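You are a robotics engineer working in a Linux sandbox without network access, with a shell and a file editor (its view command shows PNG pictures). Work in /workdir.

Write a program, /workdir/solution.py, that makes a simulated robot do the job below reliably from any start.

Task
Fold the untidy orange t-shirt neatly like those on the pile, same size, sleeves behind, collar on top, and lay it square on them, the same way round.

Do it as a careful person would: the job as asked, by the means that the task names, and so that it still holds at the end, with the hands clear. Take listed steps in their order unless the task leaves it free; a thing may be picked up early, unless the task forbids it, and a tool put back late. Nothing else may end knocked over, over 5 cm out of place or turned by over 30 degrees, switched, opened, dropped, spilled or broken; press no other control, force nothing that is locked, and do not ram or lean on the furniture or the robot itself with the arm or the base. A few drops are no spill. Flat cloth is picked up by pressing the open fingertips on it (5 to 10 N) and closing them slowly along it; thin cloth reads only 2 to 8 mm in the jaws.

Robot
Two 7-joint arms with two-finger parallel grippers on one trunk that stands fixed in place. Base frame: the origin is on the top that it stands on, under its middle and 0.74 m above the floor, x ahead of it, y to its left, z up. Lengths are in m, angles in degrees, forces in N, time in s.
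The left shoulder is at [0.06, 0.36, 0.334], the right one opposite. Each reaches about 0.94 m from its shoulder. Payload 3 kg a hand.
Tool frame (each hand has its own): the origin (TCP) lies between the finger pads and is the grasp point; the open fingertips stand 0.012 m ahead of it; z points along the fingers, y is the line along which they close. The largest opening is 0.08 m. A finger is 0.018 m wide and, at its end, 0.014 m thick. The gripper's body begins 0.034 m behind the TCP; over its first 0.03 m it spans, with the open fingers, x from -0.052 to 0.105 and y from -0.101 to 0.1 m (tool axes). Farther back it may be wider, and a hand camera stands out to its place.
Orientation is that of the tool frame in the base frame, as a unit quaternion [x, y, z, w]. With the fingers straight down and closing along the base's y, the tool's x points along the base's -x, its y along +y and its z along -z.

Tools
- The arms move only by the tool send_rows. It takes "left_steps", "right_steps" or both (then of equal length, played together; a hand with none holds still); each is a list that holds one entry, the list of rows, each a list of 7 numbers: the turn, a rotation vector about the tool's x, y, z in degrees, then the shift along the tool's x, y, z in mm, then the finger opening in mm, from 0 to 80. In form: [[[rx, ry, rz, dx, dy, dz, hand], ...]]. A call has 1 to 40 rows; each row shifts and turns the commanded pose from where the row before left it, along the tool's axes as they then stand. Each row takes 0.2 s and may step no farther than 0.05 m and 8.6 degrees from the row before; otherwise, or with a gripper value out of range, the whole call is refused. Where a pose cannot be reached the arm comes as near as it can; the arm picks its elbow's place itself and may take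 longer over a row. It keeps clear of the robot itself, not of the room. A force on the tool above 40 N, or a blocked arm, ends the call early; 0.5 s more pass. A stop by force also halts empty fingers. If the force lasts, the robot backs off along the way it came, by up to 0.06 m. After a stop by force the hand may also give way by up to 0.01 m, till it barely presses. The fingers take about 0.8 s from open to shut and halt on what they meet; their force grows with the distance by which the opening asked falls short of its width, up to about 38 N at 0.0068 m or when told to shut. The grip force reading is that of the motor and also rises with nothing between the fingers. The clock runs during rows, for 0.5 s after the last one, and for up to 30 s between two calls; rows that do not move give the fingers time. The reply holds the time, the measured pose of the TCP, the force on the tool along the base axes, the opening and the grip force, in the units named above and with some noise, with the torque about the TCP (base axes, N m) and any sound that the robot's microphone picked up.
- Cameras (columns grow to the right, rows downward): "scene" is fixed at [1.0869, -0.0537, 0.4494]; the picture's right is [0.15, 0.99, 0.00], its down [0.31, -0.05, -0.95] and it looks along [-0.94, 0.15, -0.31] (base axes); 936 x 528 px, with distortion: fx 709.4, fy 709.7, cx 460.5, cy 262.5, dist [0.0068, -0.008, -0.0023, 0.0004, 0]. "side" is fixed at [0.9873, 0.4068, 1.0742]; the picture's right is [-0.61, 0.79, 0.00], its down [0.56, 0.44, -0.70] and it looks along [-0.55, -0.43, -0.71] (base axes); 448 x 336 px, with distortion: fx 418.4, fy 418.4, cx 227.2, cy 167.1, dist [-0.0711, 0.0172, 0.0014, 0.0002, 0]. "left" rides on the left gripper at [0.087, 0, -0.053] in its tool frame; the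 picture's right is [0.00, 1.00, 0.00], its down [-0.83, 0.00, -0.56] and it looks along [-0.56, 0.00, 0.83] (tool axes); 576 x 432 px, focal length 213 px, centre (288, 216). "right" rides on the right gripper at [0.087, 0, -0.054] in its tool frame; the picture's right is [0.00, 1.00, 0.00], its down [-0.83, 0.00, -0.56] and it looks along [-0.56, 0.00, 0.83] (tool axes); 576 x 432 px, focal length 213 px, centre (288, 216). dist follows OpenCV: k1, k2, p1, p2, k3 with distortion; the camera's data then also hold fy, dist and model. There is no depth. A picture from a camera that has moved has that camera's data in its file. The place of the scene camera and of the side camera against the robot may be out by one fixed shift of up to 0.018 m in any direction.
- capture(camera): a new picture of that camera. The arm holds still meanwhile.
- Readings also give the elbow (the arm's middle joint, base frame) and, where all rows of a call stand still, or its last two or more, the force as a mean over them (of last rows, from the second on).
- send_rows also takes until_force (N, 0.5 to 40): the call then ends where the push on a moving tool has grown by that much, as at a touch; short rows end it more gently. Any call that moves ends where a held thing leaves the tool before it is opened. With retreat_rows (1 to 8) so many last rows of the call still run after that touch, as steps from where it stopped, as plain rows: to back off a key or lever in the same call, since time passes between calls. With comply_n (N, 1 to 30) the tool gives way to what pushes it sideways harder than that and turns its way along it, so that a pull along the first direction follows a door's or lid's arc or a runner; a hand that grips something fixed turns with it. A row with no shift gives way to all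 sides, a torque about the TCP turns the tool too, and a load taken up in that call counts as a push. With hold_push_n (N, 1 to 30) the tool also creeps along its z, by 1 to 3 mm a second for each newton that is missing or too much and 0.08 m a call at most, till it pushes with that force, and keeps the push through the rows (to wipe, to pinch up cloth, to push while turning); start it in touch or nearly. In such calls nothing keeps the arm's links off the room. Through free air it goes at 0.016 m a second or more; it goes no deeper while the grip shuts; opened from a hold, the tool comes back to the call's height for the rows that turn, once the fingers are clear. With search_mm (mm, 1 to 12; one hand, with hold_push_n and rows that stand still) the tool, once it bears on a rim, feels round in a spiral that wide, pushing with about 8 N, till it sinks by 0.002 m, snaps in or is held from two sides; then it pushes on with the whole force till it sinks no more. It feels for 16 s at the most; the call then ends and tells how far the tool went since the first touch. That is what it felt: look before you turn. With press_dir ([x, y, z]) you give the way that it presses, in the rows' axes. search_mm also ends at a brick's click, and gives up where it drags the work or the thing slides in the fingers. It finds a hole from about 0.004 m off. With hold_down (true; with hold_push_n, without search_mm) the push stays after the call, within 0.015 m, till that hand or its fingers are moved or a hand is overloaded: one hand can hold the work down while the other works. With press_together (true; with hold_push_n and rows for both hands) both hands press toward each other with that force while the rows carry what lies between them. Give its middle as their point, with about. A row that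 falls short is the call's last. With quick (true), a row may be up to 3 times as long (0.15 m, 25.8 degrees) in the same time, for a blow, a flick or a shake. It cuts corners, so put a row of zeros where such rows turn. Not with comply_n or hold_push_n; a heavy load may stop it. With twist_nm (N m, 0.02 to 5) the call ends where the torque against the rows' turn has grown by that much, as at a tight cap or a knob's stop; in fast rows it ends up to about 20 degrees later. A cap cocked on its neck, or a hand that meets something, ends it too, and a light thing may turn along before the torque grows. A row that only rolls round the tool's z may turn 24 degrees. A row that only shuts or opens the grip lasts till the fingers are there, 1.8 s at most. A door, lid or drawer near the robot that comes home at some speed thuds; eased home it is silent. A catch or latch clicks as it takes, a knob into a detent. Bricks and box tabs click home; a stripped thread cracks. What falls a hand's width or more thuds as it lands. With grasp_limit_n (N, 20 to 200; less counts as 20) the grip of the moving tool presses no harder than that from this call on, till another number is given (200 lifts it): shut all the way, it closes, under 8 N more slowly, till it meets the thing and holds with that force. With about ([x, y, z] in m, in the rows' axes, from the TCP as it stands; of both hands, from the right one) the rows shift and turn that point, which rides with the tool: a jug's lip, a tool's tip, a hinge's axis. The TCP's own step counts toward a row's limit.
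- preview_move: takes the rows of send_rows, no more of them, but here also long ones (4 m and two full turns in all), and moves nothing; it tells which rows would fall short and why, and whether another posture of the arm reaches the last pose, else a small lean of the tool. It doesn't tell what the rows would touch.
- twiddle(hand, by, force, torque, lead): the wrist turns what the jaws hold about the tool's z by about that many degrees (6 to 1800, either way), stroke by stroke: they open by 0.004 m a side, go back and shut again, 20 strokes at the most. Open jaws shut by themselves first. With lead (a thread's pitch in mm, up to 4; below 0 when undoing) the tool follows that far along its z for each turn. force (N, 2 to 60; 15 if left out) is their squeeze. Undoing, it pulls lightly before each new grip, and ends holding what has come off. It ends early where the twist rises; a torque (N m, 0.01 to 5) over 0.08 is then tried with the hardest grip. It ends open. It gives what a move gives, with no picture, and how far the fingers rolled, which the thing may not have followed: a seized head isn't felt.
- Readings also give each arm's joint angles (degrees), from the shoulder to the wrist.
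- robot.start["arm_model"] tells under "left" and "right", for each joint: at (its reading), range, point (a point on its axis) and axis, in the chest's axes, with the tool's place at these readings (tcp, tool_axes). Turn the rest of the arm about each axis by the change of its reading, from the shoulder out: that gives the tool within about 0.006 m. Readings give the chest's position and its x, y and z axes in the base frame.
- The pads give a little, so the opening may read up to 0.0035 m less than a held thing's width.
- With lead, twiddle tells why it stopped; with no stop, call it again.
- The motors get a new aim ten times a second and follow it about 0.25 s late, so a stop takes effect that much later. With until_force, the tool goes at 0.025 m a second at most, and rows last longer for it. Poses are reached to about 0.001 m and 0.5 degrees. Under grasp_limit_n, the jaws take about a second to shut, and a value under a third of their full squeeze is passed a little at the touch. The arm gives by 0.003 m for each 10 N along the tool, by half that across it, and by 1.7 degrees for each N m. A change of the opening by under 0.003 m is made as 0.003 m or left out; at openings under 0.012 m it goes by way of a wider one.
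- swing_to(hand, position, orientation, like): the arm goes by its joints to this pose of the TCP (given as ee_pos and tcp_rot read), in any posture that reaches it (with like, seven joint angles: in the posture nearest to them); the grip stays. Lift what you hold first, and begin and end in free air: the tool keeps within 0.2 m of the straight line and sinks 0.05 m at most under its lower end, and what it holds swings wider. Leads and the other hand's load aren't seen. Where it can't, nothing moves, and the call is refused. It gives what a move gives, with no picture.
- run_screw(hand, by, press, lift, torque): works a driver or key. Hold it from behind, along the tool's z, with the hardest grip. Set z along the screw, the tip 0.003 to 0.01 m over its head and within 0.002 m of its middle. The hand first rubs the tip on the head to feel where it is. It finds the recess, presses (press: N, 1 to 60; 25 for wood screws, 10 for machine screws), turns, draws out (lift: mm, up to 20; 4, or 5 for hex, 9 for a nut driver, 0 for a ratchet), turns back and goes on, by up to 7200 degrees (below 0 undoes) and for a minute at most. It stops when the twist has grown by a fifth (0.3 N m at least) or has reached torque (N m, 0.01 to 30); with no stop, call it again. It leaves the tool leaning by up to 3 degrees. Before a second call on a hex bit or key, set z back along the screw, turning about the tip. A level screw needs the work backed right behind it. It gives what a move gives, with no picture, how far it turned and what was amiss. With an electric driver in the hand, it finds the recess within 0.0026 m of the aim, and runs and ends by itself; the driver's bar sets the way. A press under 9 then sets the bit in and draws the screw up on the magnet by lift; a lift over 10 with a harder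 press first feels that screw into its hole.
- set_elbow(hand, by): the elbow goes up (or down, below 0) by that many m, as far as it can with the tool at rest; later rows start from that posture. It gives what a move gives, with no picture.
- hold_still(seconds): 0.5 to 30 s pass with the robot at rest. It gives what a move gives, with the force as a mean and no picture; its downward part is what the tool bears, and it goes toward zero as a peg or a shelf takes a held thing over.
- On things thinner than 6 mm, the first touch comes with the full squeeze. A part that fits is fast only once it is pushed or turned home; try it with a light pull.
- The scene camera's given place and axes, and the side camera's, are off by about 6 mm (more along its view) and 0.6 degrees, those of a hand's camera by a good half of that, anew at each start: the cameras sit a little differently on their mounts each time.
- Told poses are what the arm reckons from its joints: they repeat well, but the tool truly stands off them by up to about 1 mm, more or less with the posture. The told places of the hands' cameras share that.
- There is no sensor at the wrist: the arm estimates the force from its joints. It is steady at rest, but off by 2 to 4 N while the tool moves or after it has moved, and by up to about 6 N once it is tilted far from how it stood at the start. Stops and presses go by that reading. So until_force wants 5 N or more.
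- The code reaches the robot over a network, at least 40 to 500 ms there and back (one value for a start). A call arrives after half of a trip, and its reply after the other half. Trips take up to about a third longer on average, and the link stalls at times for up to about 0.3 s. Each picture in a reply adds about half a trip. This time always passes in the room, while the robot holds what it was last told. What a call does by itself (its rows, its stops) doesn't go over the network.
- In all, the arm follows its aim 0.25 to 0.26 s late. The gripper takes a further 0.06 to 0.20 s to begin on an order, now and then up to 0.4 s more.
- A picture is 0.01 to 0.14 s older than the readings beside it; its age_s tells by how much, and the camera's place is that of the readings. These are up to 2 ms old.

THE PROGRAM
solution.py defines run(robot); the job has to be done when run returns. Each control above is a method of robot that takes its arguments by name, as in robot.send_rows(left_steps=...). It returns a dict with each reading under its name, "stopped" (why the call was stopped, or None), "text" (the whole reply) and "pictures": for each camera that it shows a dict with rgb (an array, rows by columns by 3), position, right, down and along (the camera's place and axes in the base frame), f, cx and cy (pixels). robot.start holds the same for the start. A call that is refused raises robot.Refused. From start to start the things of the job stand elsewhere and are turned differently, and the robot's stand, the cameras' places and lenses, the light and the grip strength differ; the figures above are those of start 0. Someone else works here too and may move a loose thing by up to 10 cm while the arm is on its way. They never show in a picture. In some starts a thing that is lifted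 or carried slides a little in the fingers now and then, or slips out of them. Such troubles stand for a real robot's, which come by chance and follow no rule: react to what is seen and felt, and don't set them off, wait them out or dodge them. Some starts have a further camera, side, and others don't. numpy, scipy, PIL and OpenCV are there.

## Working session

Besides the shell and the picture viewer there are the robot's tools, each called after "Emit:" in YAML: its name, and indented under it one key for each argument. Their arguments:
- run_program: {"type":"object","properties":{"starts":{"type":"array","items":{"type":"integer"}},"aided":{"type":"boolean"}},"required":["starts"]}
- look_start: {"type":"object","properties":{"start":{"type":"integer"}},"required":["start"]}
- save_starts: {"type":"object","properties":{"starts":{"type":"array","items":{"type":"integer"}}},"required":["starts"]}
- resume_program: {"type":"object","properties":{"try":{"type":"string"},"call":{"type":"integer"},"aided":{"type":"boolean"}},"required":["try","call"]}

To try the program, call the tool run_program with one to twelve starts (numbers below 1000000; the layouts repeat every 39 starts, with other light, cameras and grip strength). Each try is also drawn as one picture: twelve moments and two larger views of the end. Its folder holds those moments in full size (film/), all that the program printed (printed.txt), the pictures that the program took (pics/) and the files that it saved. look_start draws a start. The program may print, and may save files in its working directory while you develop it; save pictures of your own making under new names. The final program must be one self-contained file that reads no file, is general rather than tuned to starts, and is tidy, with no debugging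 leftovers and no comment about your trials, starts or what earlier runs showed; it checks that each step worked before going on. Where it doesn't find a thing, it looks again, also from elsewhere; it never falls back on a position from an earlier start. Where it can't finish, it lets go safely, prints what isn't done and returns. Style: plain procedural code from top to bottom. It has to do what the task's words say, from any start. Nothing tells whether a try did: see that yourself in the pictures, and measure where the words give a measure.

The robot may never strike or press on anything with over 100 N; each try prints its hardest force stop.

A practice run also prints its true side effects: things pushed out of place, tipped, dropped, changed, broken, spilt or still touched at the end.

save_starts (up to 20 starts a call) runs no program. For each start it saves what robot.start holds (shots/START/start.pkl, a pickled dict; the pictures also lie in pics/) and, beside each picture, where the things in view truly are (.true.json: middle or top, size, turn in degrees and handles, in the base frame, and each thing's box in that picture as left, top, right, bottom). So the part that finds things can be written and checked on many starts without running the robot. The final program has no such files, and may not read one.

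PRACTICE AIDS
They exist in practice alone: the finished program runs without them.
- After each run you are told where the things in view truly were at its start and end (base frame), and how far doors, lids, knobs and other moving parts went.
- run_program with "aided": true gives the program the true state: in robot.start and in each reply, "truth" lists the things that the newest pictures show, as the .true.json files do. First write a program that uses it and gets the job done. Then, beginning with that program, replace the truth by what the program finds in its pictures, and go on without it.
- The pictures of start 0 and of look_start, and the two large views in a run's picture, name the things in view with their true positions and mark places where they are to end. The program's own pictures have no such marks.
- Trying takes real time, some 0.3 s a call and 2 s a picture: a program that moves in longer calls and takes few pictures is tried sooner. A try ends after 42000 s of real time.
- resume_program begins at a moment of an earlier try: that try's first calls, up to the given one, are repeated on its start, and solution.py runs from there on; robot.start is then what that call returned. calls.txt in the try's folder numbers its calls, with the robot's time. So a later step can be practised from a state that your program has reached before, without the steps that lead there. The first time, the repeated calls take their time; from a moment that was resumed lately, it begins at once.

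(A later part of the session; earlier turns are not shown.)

```bash
cd /workdir; ls; ls dev keep runs; cat dev/core.py; cat dev/dbg.py
```

```text
dev
keep
pics
runs
shots
solution.py
start0
v
dev:
base.py
core.py
dbg.py
fake.py
k.py
p1.py
p2.py
p3.py
s.py
sh.py
top.py
u.py

keep:
007_start0
007_start1
007_start10
007_start11
007_start12
007_start14
007_start15
007_start17
007_start22
007_start28
007_start34
007_start4
010_start0
010_start1
010_start13
010_start16
010_start2
010_start21
010_start22
010_start27
010_start30
010_start35
010_start38
010_start4

runs:
003_start0
004_start0
005_start0
005_start1
005_start2
005_start3
005_start4
005_start7
006_start0
006_start1
006_start10
006_start11
006_start12
006_start14
006_start15
006_start18
006_start22
006_start28
006_start34
006_start4
007_start0
007_start1
007_start10
007_start11
007_start12
007_start14
007_start15
007_start17
007_start22
007_start28
007_start34
007_start4
008_start0
008_start1
008_start13
008_start16
008_start18
008_start2
008_start21
008_start35
009_start0
009_start1
009_start16
009_start18
009_start2
009_start21
009_start27
009_start35
010_start0
010_start1
010_start13
010_start16
010_start2
010_start21
010_start22
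010_start27
010_start30
010_start35
010_start38
010_start4
import numpy as np
import cv2
from scipy.spatial import cKDTree
from scipy.spatial.transform import Rotation as Rot

SIDE = {"left": 1, "right": -1}
ROOM = 0.229
state = {}


class Trouble(Exception):
    """A step did not go as planned."""


def unit(v):
    return np.array(v, float) / np.linalg.norm(v)


def heading(v):
    return np.degrees(np.arctan2(v[1], v[0]))


def down(yaw=0.0, pitch=0.0, dx=0.0, dy=0.0):
    """Fingers down at this yaw, pitched about the closing line, the wrist leant toward +x and +y."""
    return (Rot.from_rotvec([-dy, dx, 0], degrees=True) * Rot.from_euler("z", yaw, degrees=True)
            * Rot.from_quat([0, 1, 0, 0]) * Rot.from_euler("y", pitch, degrees=True))


def shoulder(hand):
    return np.array([0.06, 0.36 * SIDE[hand], 0.334])


def room(hand, p, r):
    """Distance from shoulder to wrist; the elbow is fully bent at 0.213 m."""
    v = shoulder(hand) - p
    along = v @ r.apply([0, 0, 1])
    return np.hypot(np.sqrt(v @ v - along ** 2) - 0.088, along + 0.207)


def eased(hand, p, r):
    """The orientation, leant away from the shoulder as far as the elbow needs."""
    away = unit((p - shoulder(hand))[:2])
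    for lean in np.arange(0, 50, 0.5):
        s = Rot.from_rotvec([-lean * away[1], lean * away[0], 0], degrees=True) * r
        if room(hand, p, s) >= ROOM - 0.008:
            break
    return s


def tip_drop(r, opening):
    """How far the lowest corner of the fingertips stands under the TCP."""
    y = opening / 2000 + 0.014
    return -r.apply([[a, b, 0.012] for a in (-0.009, 0.009) for b in (-y, y)])[:, 2].min()


def measured(hand):
    return np.array(state["reply"][hand + "_ee_pos"], float), Rot.from_quat(state["reply"][hand + "_tcp_rot"])


def begin(robot):
    state.update(robot=robot, reply=robot.start)
    state["aim"] = {h: (*measured(h), round(1000 * robot.start[h + "_width"])) for h in SIDE}


def between(at, goals, step, turn):
    """Evenly spaced poses, for all hands together, from at up to goals."""
    turns = {h: (at[h][1].inv() * g[1]).as_rotvec() for h, g in goals.items()}
    n = max(max(np.linalg.norm(g[0] - at[h][0]) / step, np.degrees(np.linalg.norm(turns[h])) / turn)
            for h, g in goals.items())
    n = max(1, int(np.ceil(n - 1e-6)))
    return [{h: (at[h][0] + k / n * (g[0] - at[h][0]), at[h][1] * Rot.from_rotvec(k / n * turns[h]), g[2])
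             for h, g in goals.items()} for k in range(1, n + 1)]


def calls(step, ways):
    """The rows that take the hands through waypoints (place, orientation, opening); None keeps a value."""
    at = {h: state["aim"][h] for h in ways}
    poses = [at]
    for k in range(len(next(iter(ways.values())))):
        goals = {}
        for h, way in ways.items():
            p, r, w = [old if new is None else new for old, new in zip(at[h], way[k])]
            goals[h] = np.array(p, float), r, w
        for row in between(at, goals, step[k] if isinstance(step, list) else step, 8.0):
            poses += between(poses[-1], {h: (p, eased(h, p, r), w) for h, (p, r, w) in row.items()}, 0.0495, 8.5)
        at = goals
    for first in range(0, len(poses) - 1, 40):
        part = poses[first:first + 41]
        yield part[-1], {h + "_steps": [[[*map(float, (a[h][1].inv() * b[h][1]).as_rotvec(degrees=True)),
                                          *map(float, 1000 * a[h][1].inv().apply(b[h][0] - a[h][0])), float(b[h][2])]
                                         for a, b in zip(part, part[1:])]] for h in ways}


def settle(*hands):
    """Takes the measured pose as the one that the next rows start from."""
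    for h in hands:
        state["aim"][h] = (*measured(h), state["aim"][h][2])


def go(step=0.048, options=None, **ways):
    for end, steps in calls(step, ways):
        reply = state["reply"] = state["robot"].send_rows(**steps, **(options or {}))
        state["aim"].update(end)
        if reply["stopped"] or "out of reach" in reply["text"]:
            settle(*ways)
            raise Trouble(reply["stopped"] or "a pose is out of reach")


def reachable(**ways):
    text = state["robot"].preview_move(**next(calls(0.048, ways))[1])["text"]
    state["why"] = text
    return "fall short" not in text


import time, traceback
T0 = time.time()
IDS = {(1.087, -0.054, 0.449): 0, (1.07, 0.198, 0.515): 1, (0.454, -0.746, 0.447): 2, (1.061, 0.203, 0.492): 3, (1.099, 0.13, 0.483): 4, (0.654, 0.608, 0.406): 5, (1.128, 0.169, 0.398): 6, (0.334, -0.695, 0.411): 7, (0.995, 0.177, 0.41): 8, (0.375, -0.685, 0.467): 9, (1.108, 0.113, 0.344): 10, (0.765, -0.584, 0.347): 11, (0.685, -0.498, 0.451): 12, (0.404, 0.777, 0.455): 13, (0.683, -0.506, 0.436): 14, (1.164, 0.057, 0.323): 15, (1.055, 0.408, 0.391): 16, (0.832, -0.551, 0.449): 17, (1.005, -0.449, 0.383): 18, (1.146, -0.076, 0.365): 19, (1.068, 0.459, 0.301): 20, (0.727, -0.429, 0.399): 21, (0.996, -0.461, 0.423): 22, (0.394, -0.738, 0.517): 23, (0.974, 0.38, 0.291): 24, (1.065, -0.272, 0.496): 25, (0.98, -0.327, 0.295): 26, (1.1, 0.16, 0.457): 27, (0.412, 0.815, 0.37): 28, (1.062, 0.256, 0.314): 29, (0.967, 0.367, 0.464): 30, (0.776, -0.586, 0.299): 31, (1.181, -0.037, 0.323): 32, (0.839, -0.503, 0.525): 33, (0.32, 0.783, 0.357): 34, (0.333, -0.725, 0.37): 35, (1.155, 0.112, 0.332): 36, (0.526, -0.688, 0.357): 37, (1.073, 0.416, 0.304): 38, (1.05, 0.252, 0.424): 39}


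def log(*a):
    with open("log.txt", "a") as f:
        f.write(" ".join(str(np.round(x, 4).tolist()) if isinstance(x, (np.ndarray, float)) else str(x) for x in a) + "\n")


def show(tag="", hands=("left", "right")):
    r = state["reply"]
    log("#", tag, "t=%.1f real=%.0f" % (r["clock"], time.time() - T0), r["stopped"] or "")
    for h in hands:
        log("   ", h[0], r[h + "_ee_pos"], "e", np.round(1000 * (measured(h)[0] - state["aim"][h][0]), 1), "F", r[h + "_ft_force"], "w", r[h + "_width"], r[h + "_grip_force"], [round(a) for a in r[h + "_joint angles"]])
    extra = [l for l in r["text"].split("\n") if not l.startswith(("clock", "left_", "right_", "chest", "left joints", "right joints", "stops so"))]
    if extra:
        log("    text:", extra)


def snap(cam, tag=""):
    r = state["robot"].capture(camera=cam)
    state["shots"] = state.get("shots", 0) + 1
    p = r["pictures"][cam]
    name = "s%02d_%s_%s" % (state["shots"], tag, cam)
    cv2.imwrite(name + ".png", p["rgb"][:, :, ::-1])
    import json
    json.dump({k: np.asarray(v).tolist() for k, v in p.items() if k != "rgb"} | {"truth": r.get("truth")}, open(name + ".json", "w"))
    for t in r.get("truth", []):
        if t["name"] == "orange t-shirt":
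            t = {k: v for k, v in t.items() if k not in ("name", "box", "boxes", "corners")}
            if t != state.get("told"):
                log("    truth", t)
            state["told"] = t
    state["truth"] = r.get("truth")
    return p


def start_id(robot):
    p = robot.start["pictures"].get("scene") or robot.capture(camera="scene")["pictures"]["scene"]
    return IDS.get(tuple(np.round(p["position"], 3).tolist()))


def truth(name="orange t-shirt"):
    return max((t for t in state["truth"] if t["name"] == name), key=lambda t: t["centre"][2])
```

```bash
cd /workdir; cat dev/p3.py
```

```text
AIR = 0.0
HALF = np.array([[0, 0], [0, 0.16], [0.255, 0.158], [0.238, 0.193], [0.325, 0.243], [0.395, 0.13], [0.437, 0.055], [0.424, 0.03], [0.42, 0]])


def outline(pic, z, near):
    res = 0.001
    X, Y = np.meshgrid(np.arange(0.0, 0.66, res), np.arange(-0.45, 0.65, res), indexing="ij")
    d = np.stack([X, Y, X * 0 + z], -1) - pic["position"]
    depth = np.maximum(d @ pic["along"], 1e-3)
    u = (pic["cx"] - 0.5 + pic["f"] * (d @ pic["right"]) / depth).astype(np.float32)
    v = (pic["cy"] - 0.5 + pic["f"] * (d @ pic["down"]) / depth).astype(np.float32)
    im = cv2.GaussianBlur(cv2.remap(pic["rgb"], u, v, cv2.INTER_LINEAR), (0, 0), 1.2).astype(float) + 2
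    m = ((im[..., 1] < 0.66 * im[..., 0]) & (im[..., 2] < 0.55 * im[..., 0])).astype(np.uint8)
    cs = [c[:, 0, ::-1] * res + [0.0, -0.45] for c in cv2.findContours(m, cv2.RETR_EXTERNAL, cv2.CHAIN_APPROX_NONE)[0] if cv2.contourArea(c) > 10000]
    return min(cs, key=lambda c: np.linalg.norm(c.mean(0) - near))


def dense(poly):
    return np.vstack([np.linspace(a, b, int(np.linalg.norm(b - a) / 0.004) + 1, endpoint=False) for a, b in zip(poly, poly[1:])])


def fit(c, model, o, e):
    tree = cKDTree(c)
    for reach in [0.04] * 15 + [0.015] * 25 + [0.006] * 25:
        p = o + model[:, :1] * e + model[:, 1:] * [-e[1], e[0]]
        d, i = tree.query(p)
        w = 1 / (1 + (d / reach) ** 2) ** 2
        mm, mc = w @ model / w.sum(), w @ c[i] / w.sum()
        H = ((model - mm) * w[:, None]).T @ (c[i] - mc)
        e = unit([H[0, 0] + H[1, 1], H[0, 1] - H[1, 0]])
        o = mc - mm[0] * e - mm[1] * np.array([-e[1], e[0]])
    return o, e, np.mean(d < 0.006)


def oblong(c):
    best = None
    for a in np.radians(np.arange(-25, 25, 0.25)):
        e, b = np.array([np.cos(a), np.sin(a)]), np.array([-np.sin(a), np.cos(a)])
        s, t = c @ e, c @ b
        mid = (s > s.min() + 0.03) & (s < s.max() - 0.05)
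        lo, hi = t[mid & (t < t.mean() - 0.03)], t[mid & (t > t.mean() + 0.03)]
        cost = np.abs(lo - np.median(lo)).mean() + np.abs(hi - np.median(hi)).mean()
        if best is None or cost < best[0]:
            tm = (np.median(lo) + np.median(hi)) / 2
            s0 = np.median(s[(s < s.min() + 0.03) & (np.abs(t - tm) < 0.07)])
            best = cost, e, b, s0 * e + tm * b, np.median(hi) - np.median(lo), s.max() - s0
    return best[1:]


def pinch(tag, over=0.07, follow=None, **grips):
    """grips: hand=(xy, rotation, opening, height of the lowest tip, shift of the way in, rotation on the way in)."""
    ways = {}
    for h, (p, r, w, z, *more) in grips.items():
        z += tip_drop(r, w) + AIR
        shift, high = more or (np.zeros(2), r)
        ways[h] = [([*(p + shift), z + over], high, w), ([*p, z + 0.022], r, w), ([*p, z + 0.005], r, w), ([*p, z], r, w)]
    go(step=[0.048, 0.03], **{h: v[:2] for h, v in ways.items()})
    settle(*ways)
    try:
        go(step=[0.009, 0.0025], **{h: v[2:] for h, v in ways.items()})
    except Trouble as t:
        log("TROUBLE", t)
        if "reach" in str(t): raise
    show(tag + " down", grips)
    if not AIR:
        for h in grips: snap(h, tag + "down")
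    try:
        if follow is None:
            go(**{h: [(None, None, 0)] for h in grips})
        else:
            go(**{h: [(state["aim"][h][0] + np.array([*follow, 0]) * grips[h][2] / 2000 * max(0, q - 0.2), None, max(0, grips[h][2] * (1 - q))) for q in (0.2, 0.4, 0.6, 0.8, 1.0, 1.2)] + [(None, None, 0)] for h in grips})
    except Trouble as t:
        log("TROUBLE", t)
        go(**{h: [(None, None, 0)] for h in grips})
    show(tag + " shut", grips)
    if not AIR:
        for h in grips: snap(h, tag + "shut")


def look(tag, h="right", at=(0.47, 0.0), z=0.33):
    o = "right" if h == "left" else "left"
    sg = SIDE[h]
    go(**{h: [([0.42, sg * 0.2, 0.25], down(sg * -30, 20), 80), ([*at, z], down(0, 34), 80)],
          o: [([0.42, -sg * 0.24, 0.25], down(sg * 30, 20), 80), ([0.47, -sg * 0.42, 0.33], down(0, 34), 80)]})
    show(tag)
    return snap(h, tag)


def job(robot):
    k = start_id(robot)
    V = VARIANTS.get(k, VARIANTS[0])
    log(k, V)
    go(right=[([0.47, 0, 0.33], down(0, 34), 80)], left=[([0.47, 0.42, 0.33], down(0, 34), 80)])
    snap("left", "first")
    pile = np.array(truth("folded orange t-shirt")["centre"][:2])
    snap("right", "first")
    c = np.array(truth()["own_corners"])[:, :2]
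    u = unit(c[1] - c[0]); n = np.array([u[1], -u[0]])
    g1 = c[0] + 0.015 * u + 0.014 * n
    g2 = c[1] - 0.014 * u + 0.005 * n
    a = heading(n)
    yaw = a - 90 + np.clip(heading(g2 - shoulder("left")[:2]) - (a - 90), 0, 20)
    tilt = next(t for t in range(70) if room("left", np.array([*g2, 0.016]), down(yaw, t)) >= ROOM)
    log("yaw", float(yaw - a + 90), "tilt", tilt)
    go(right=[([0.42, -0.15, 0.22], down(a + 60), 34)], left=[([0.40, 0.25, 0.22], down(yaw * 0.7, tilt * 0.5), 40)])
    for more, turn, back in ((0, 0, 0), (6, 0, 0), (12, 0, 0), (6, 15, 0), (12, 15, 0), (18, 15, 0), (18, 25, 0), (18, 15, 8), (24, 25, 8)):
        R1, R2 = down(a + 90, -back), down(yaw + turn, tilt + more)
        ok = reachable(right=[([*g1, 0.085], R1, 34), ([*g1, 0.014], R1, 34)], left=[([*g2, 0.085], R2, 40), ([*g2, 0.014], R2, 40)])
        log(more, turn, back, state["why"][:200])
        if ok: break
    pinch("hem", right=(g1, R1, 34, 0.002), left=(g2, R2, 40, 0.0018))
    d = np.linalg.norm(g2 - g1) / 2
    yc = min(0, pile[1] - 0.39)
    way = [(0.37, 0.28, 0, 0, .035), (0.40, 0.50, 0, 0, .03), (0.58, 0.50, 0, 0, .03), (0.59, 0.11, 0, 0, .048), (0.51, 0.06, 0, 0, .035),
           (0.27, 0.04 + AIR, 5, 0, .035), (0.16, 0.03 + AIR, 18, 10, .03), (0.145, 0.024 + AIR, 20, 11, .01)]
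    legs = lambda way, sg: [([x, yc + sg * d, z], down(-90 * sg, 0, fx, -sg * fy - (yc * 270 if fy else 0)), 0) for x, z, fx, fy, st in way]
    go(step=[0.02] + [w[4] for w in way], right=[([*(g1 + 0.02 * n), 0.06], None, 0)] + legs(way, -1), left=[([*(g2 + 0.02 * n), 0.06], None, 0)] + legs(way, 1))
    show("laid")
    go(step=0.02, **{h: [(None, None, 30), (state["aim"][h][0] + [-0.005, 0, 0.03], Rot.from_rotvec([0, 8, 0], degrees=True) * state["aim"][h][1], None),
                         (state["aim"][h][0] + [0.05, 0, 0.07], None, None)] for h in SIDE})
    show("off")
    whole = dense(HALF); whole = np.vstack([whole, whole * [1, -1]])
    body = whole[(np.abs(whole[:, 1]) < 0.14) | (whole[:, 0] < 0.22)]
    o, e = np.array([0.117, yc]), np.array([1.0, 0])
    b = np.array([0, 1.0])
    at = lambda s, t: o + s * e + t * b
    if V["look"]:
        pic = look("laid")
        if not AIR:
            o, e, good = fit(outline(pic, 0.003, [0.33, 0]), body, o, e); b = np.array([-e[1], e[0]])
            log("frame", o, heading(e), good)
            if good < 0.6: return
    a = heading(e)
    w, z = V["wipe"]
    z += AIR
    go(step=[0.048, 0.03, 0.01, 0.02, 0.03], **{h: [([*at(0.32, sg * 0.105), 0.09], down(a - sg * 90), w), ([*at(0.32, sg * 0.105), 0.03 + AIR], None, w), ([*at(0.32, sg * 0.105), 0.012 + z], None, w),
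                                            ([*at(0.275, sg * 0.25), 0.015 + z], down(a - sg * 90, 25), w), ([*at(0.275, sg * 0.25), 0.11], None, w)] for h, sg in SIDE.items()})
    show("wiped")
    pic = look("wiped")
    f = V["fold"]
    model = body
    for sg, near, far in ((-1, "right", "left"), (1, "left", "right")):
        tip = np.array([0.325, 0.243])
        if not AIR:
            c = outline(pic, 0.003, [0.33, 0])
            o, e, good = fit(c, model, o, e); b = np.array([-e[1], e[0]]); a = heading(e)
            q = np.c_[(c - o) @ e, sg * (c - o) @ b]
            tip = q[np.argmax(q @ [0.1, 1])]
            log("frame", o, a, good, "tip", tip)
            if good < 0.6: return
        model = model[sg * model[:, 1] < 0.08]
        inset, w, z, arc, roll = V["side"]
        cuff = tip + [-0.004, -inset - 0.003]
        hem = np.array([V["hem_s"], 0.16 - inset])
        turn = {near: (a, V["fwd"]), far: (a + sg * 179, 0)}
        go(**{near: [([*at(0.36, sg * 0.26), 0.2], down(*turn[near]), w)], far: [([*at(0.2, -sg * 0.08), 0.2], down(a + sg * 110), w)]})
        pinch("side%d" % sg, follow=-sg * b if V["follow"] else None, **{near: (at(cuff[0], sg * cuff[1]), down(*turn[near]), w, z), far: (at(hem[0], sg * hem[1]), down(*turn[far]), w, z)})
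        ways = {}
        for h, p in ((near, cuff), (far, hem)):
            edge = p[1] + inset - f
            took = inset + w / 2000 if V["follow"] else 0.018
            start, end = p[1] - (w / 2000 if V["follow"] else 0), f - edge + took * (0.7 if V["follow"] else 1)
            ways[h] = []
            for q in np.linspace(0, np.pi, 13)[1:]:
                m = (1 - np.cos(q)) / 2
                ways[h].append(([*at(p[0], sg * (start + m * (end - start))), AIR + 0.014 + 0.018 * m + arc * (edge - took) * np.sin(q)], down(*turn[h], 0, sg * roll * m), 0))
        go(**ways)
        show("over")
        if not AIR: snap(near, "over"); snap(far, "over")
        go(step=0.015, **{h: [(None, None, 26), (state["aim"][h][0] + [*(-sg * 0.015 * b), 0.015], None, None), (state["aim"][h][0] + [*(-sg * 0.015 * b), 0.06], None, None)] for h in SIDE})
        go(**{near: [([*at(0.36, sg * 0.15), 0.2], down(*turn[near]), 80)], far: [([*at(0.22, -sg * 0.12), 0.2], down(a + sg * 110), 80)]})
        pic = look("folded%d" % sg)
    wide, long = 0.186, 0.437
    if not AIR:
        snap("scene", "strip")
        e, b, o, wide, long = oblong(outline(pic, 0.006, [0.33, 0])); a = heading(e)
        log("strip", o, a, wide, long)
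        if not 0.15 < wide < 0.23: return
    ins, w, z, side, out = V["halve"]
    side = wide / 2 - side
    pinch("halve", over=0.06, **{h: (at(ins, sg * side), down(a - sg * 90, -out), w, z, 0.06 * e, down(a - sg * 90, -out, 12)) for h, sg in SIDE.items()})
    ways = {h: [] for h in SIDE}
    for h, sg in SIDE.items():
        for q in np.linspace(0, np.pi, 18)[1:]:
            m = (1 - np.cos(q)) / 2
            ways[h].append(([*at(ins + m * (long - 0.05 - ins), sg * side), AIR + 0.017 + 0.025 * m + 0.14 * np.sin(q)], down(a - sg * 90, -out, 14 * np.sin(q) - 15 * m), 0))
    go(**{h: v[:8] for h, v in ways.items()})
    show("up")
    if not AIR: snap("scene", "up")
    go(**{h: v[8:] for h, v in ways.items()})
    show("over")
    if not AIR: snap("left", "over"); snap("scene", "over")
    go(step=0.015, **{h: [(None, None, 30), (state["aim"][h][0] + [*(0.02 * e), 0.015], None, None), (state["aim"][h][0] + [*(0.02 * e), 0.06], None, None)] for h in SIDE})
    pic = look("packet", at=(0.52, 0.0), z=0.25)
    if AIR:
        o = at(0.21, 0)
    else:
        snap("scene", "packet")
        e, b, o, wide, long = oblong(outline(pic, 0.012, [0.43, 0])); a = heading(e)
        log("packet", o, a, wide, long)
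    ins, w, z, lean = V["last"]
    go(right=[([0.5, -0.3, 0.25], None, None)], left=[([0.40, 0.15, 0.2], down(a - 70), w)])
    pinch("last", left=(at(ins, 0), down(a - 90, 0, lean), w, z))
    go(step=[0.02, 0.03], left=[([*at(0.03, 0), 0.08], down(a - 90), 0), ([0.42, 0.08, 0.32], down(-90), 0)])
    show("carry", ["left"])
    if not AIR: snap("scene", "carry"); snap("right", "carry")
    px, py = pile
    lean, x0, z0 = V["lay"]
    go(step=[0.035, 0.03], left=[([px + 0.05, py, 0.32], down(-90, 0, 30), 0), ([px + x0, py, 0.31], down(-90, 0, lean), 0)],
       right=[([0.45, -0.1, 0.2], down(90, -20), 80), ([0.42, 0.08, 0.14], down(90, -45), 80)])
    show("above")
    if not AIR: snap("scene", "above"); snap("right", "above")
    go(step=[0.015], left=[([px + x0, py, z0], None, 0)])
    show("touch", ["left"])
    if not AIR: snap("right", "touch")
    go(step=0.02, left=[([px + 0.02, py, 0.18], None, 0)])
    show("half", ["left"])
    if not AIR: snap("right", "half")
    go(step=0.02, left=[([px + 0.10, py, 0.10], down(-90, 0, 50), 0)])
    show("end", ["left"])
    if not AIR: snap("right", "end")
    go(step=0.015, left=[(None, None, 45), ([px + 0.15, py, 0.115], None, None), ([px + 0.16, py, 0.2], None, None)])
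    if not AIR: snap("right", "free")
    go(left=[([px + 0.11, py, 0.27], down(0, 34), 80)])
    show("done"); snap("left", "done"); snap("scene", "done")


def run(robot):
    begin(robot)
    try:
        job(robot)
    except Exception:
        show("FAILED")
        log(traceback.format_exc()[-700:])


BASE = dict(look=True, follow=0, wipe=(50, 0.006), fold=0.091, side=(0.010, 34, 0.0012, 0.8, 15), hem_s=0.05, fwd=30, halve=(0.014, 40, 0.002, 0.018, 0), last=(0.018, 55, 0.007, 0), lay=(45, -0.10, 0.26))
VARIANTS = {0: BASE,
    1: dict(BASE, wipe=(50, 0.004), side=(0.014, 40, 0.0012, 0.7, 0), last=(0.02, 60, 0.003, -7), lay=(45, -0.12, 0.25)),
    2: dict(BASE, wipe=(0, 0.005), follow=1, side=(0.006, 30, 0.001, 0.8, 15), halve=(0.010, 34, 0.0015, 0.018, 0), last=(0.015, 45, 0.004, -7)),
    4: dict(BASE, wipe=(50, 0.009), side=(0.008, 30, 0.0008, 0.9, 20), hem_s=0.03, last=(0.025, 70, 0.003, -6), lay=(55, -0.09, 0.27)),
    13: dict(BASE, wipe=(70, 0.006), follow=1, side=(0.008, 36, 0.0012, 0.8, 0), hem_s=0.03, halve=(0.018, 46, 0.002, 0.022, 0), last=(0.012, 50, 0.008, 0)),
    16: dict(BASE, wipe=(30, 0.006), side=(0.012, 44, 0.001, 0.8, 10), last=(0.02, 60, 0.003, -7)),
    21: dict(BASE, follow=1, side=(0.008, 34, 0.0012, 0.9, 15), last=(0.018, 55, 0.004, -6)),
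    22: dict(BASE, wipe=(50, 0.004), side=(0.006, 30, 0.0012, 0.8, 15), hem_s=0.03, halve=(0.008, 36, 0.002, 0.018, 0), last=(0.03, 80, 0.003, -5), lay=(35, -0.12, 0.26)),
    27: dict(BASE, wipe=(50, 0.008), follow=1, side=(0.004, 30, 0.0015, 0.7, 15), halve=(0.014, 40, 0.003, 0.025, 0), last=(0.02, 60, 0.004, -6), lay=(45, -0.08, 0.27)),
    30: dict(BASE, wipe=(0, 0.007), side=(0.010, 34, 0.0016, 0.6, 20), hem_s=0.07, last=(0.015, 50, 0.003, -8), lay=(55, -0.11, 0.25)),
    35: dict(BASE, follow=1, side=(0.010, 40, 0.001, 0.8, 20), hem_s=0.035, halve=(0.012, 40, 0.0015, 0.02, 0), last=(0.022, 64, 0.003, -6), lay=(45, -0.13, 0.24)),
    38: dict(BASE, wipe=(70, 0.005), side=(0.012, 36, 0.0012, 0.8, 15), hem_s=0.035, last=(0.018, 55, 0.003, -8))}
```

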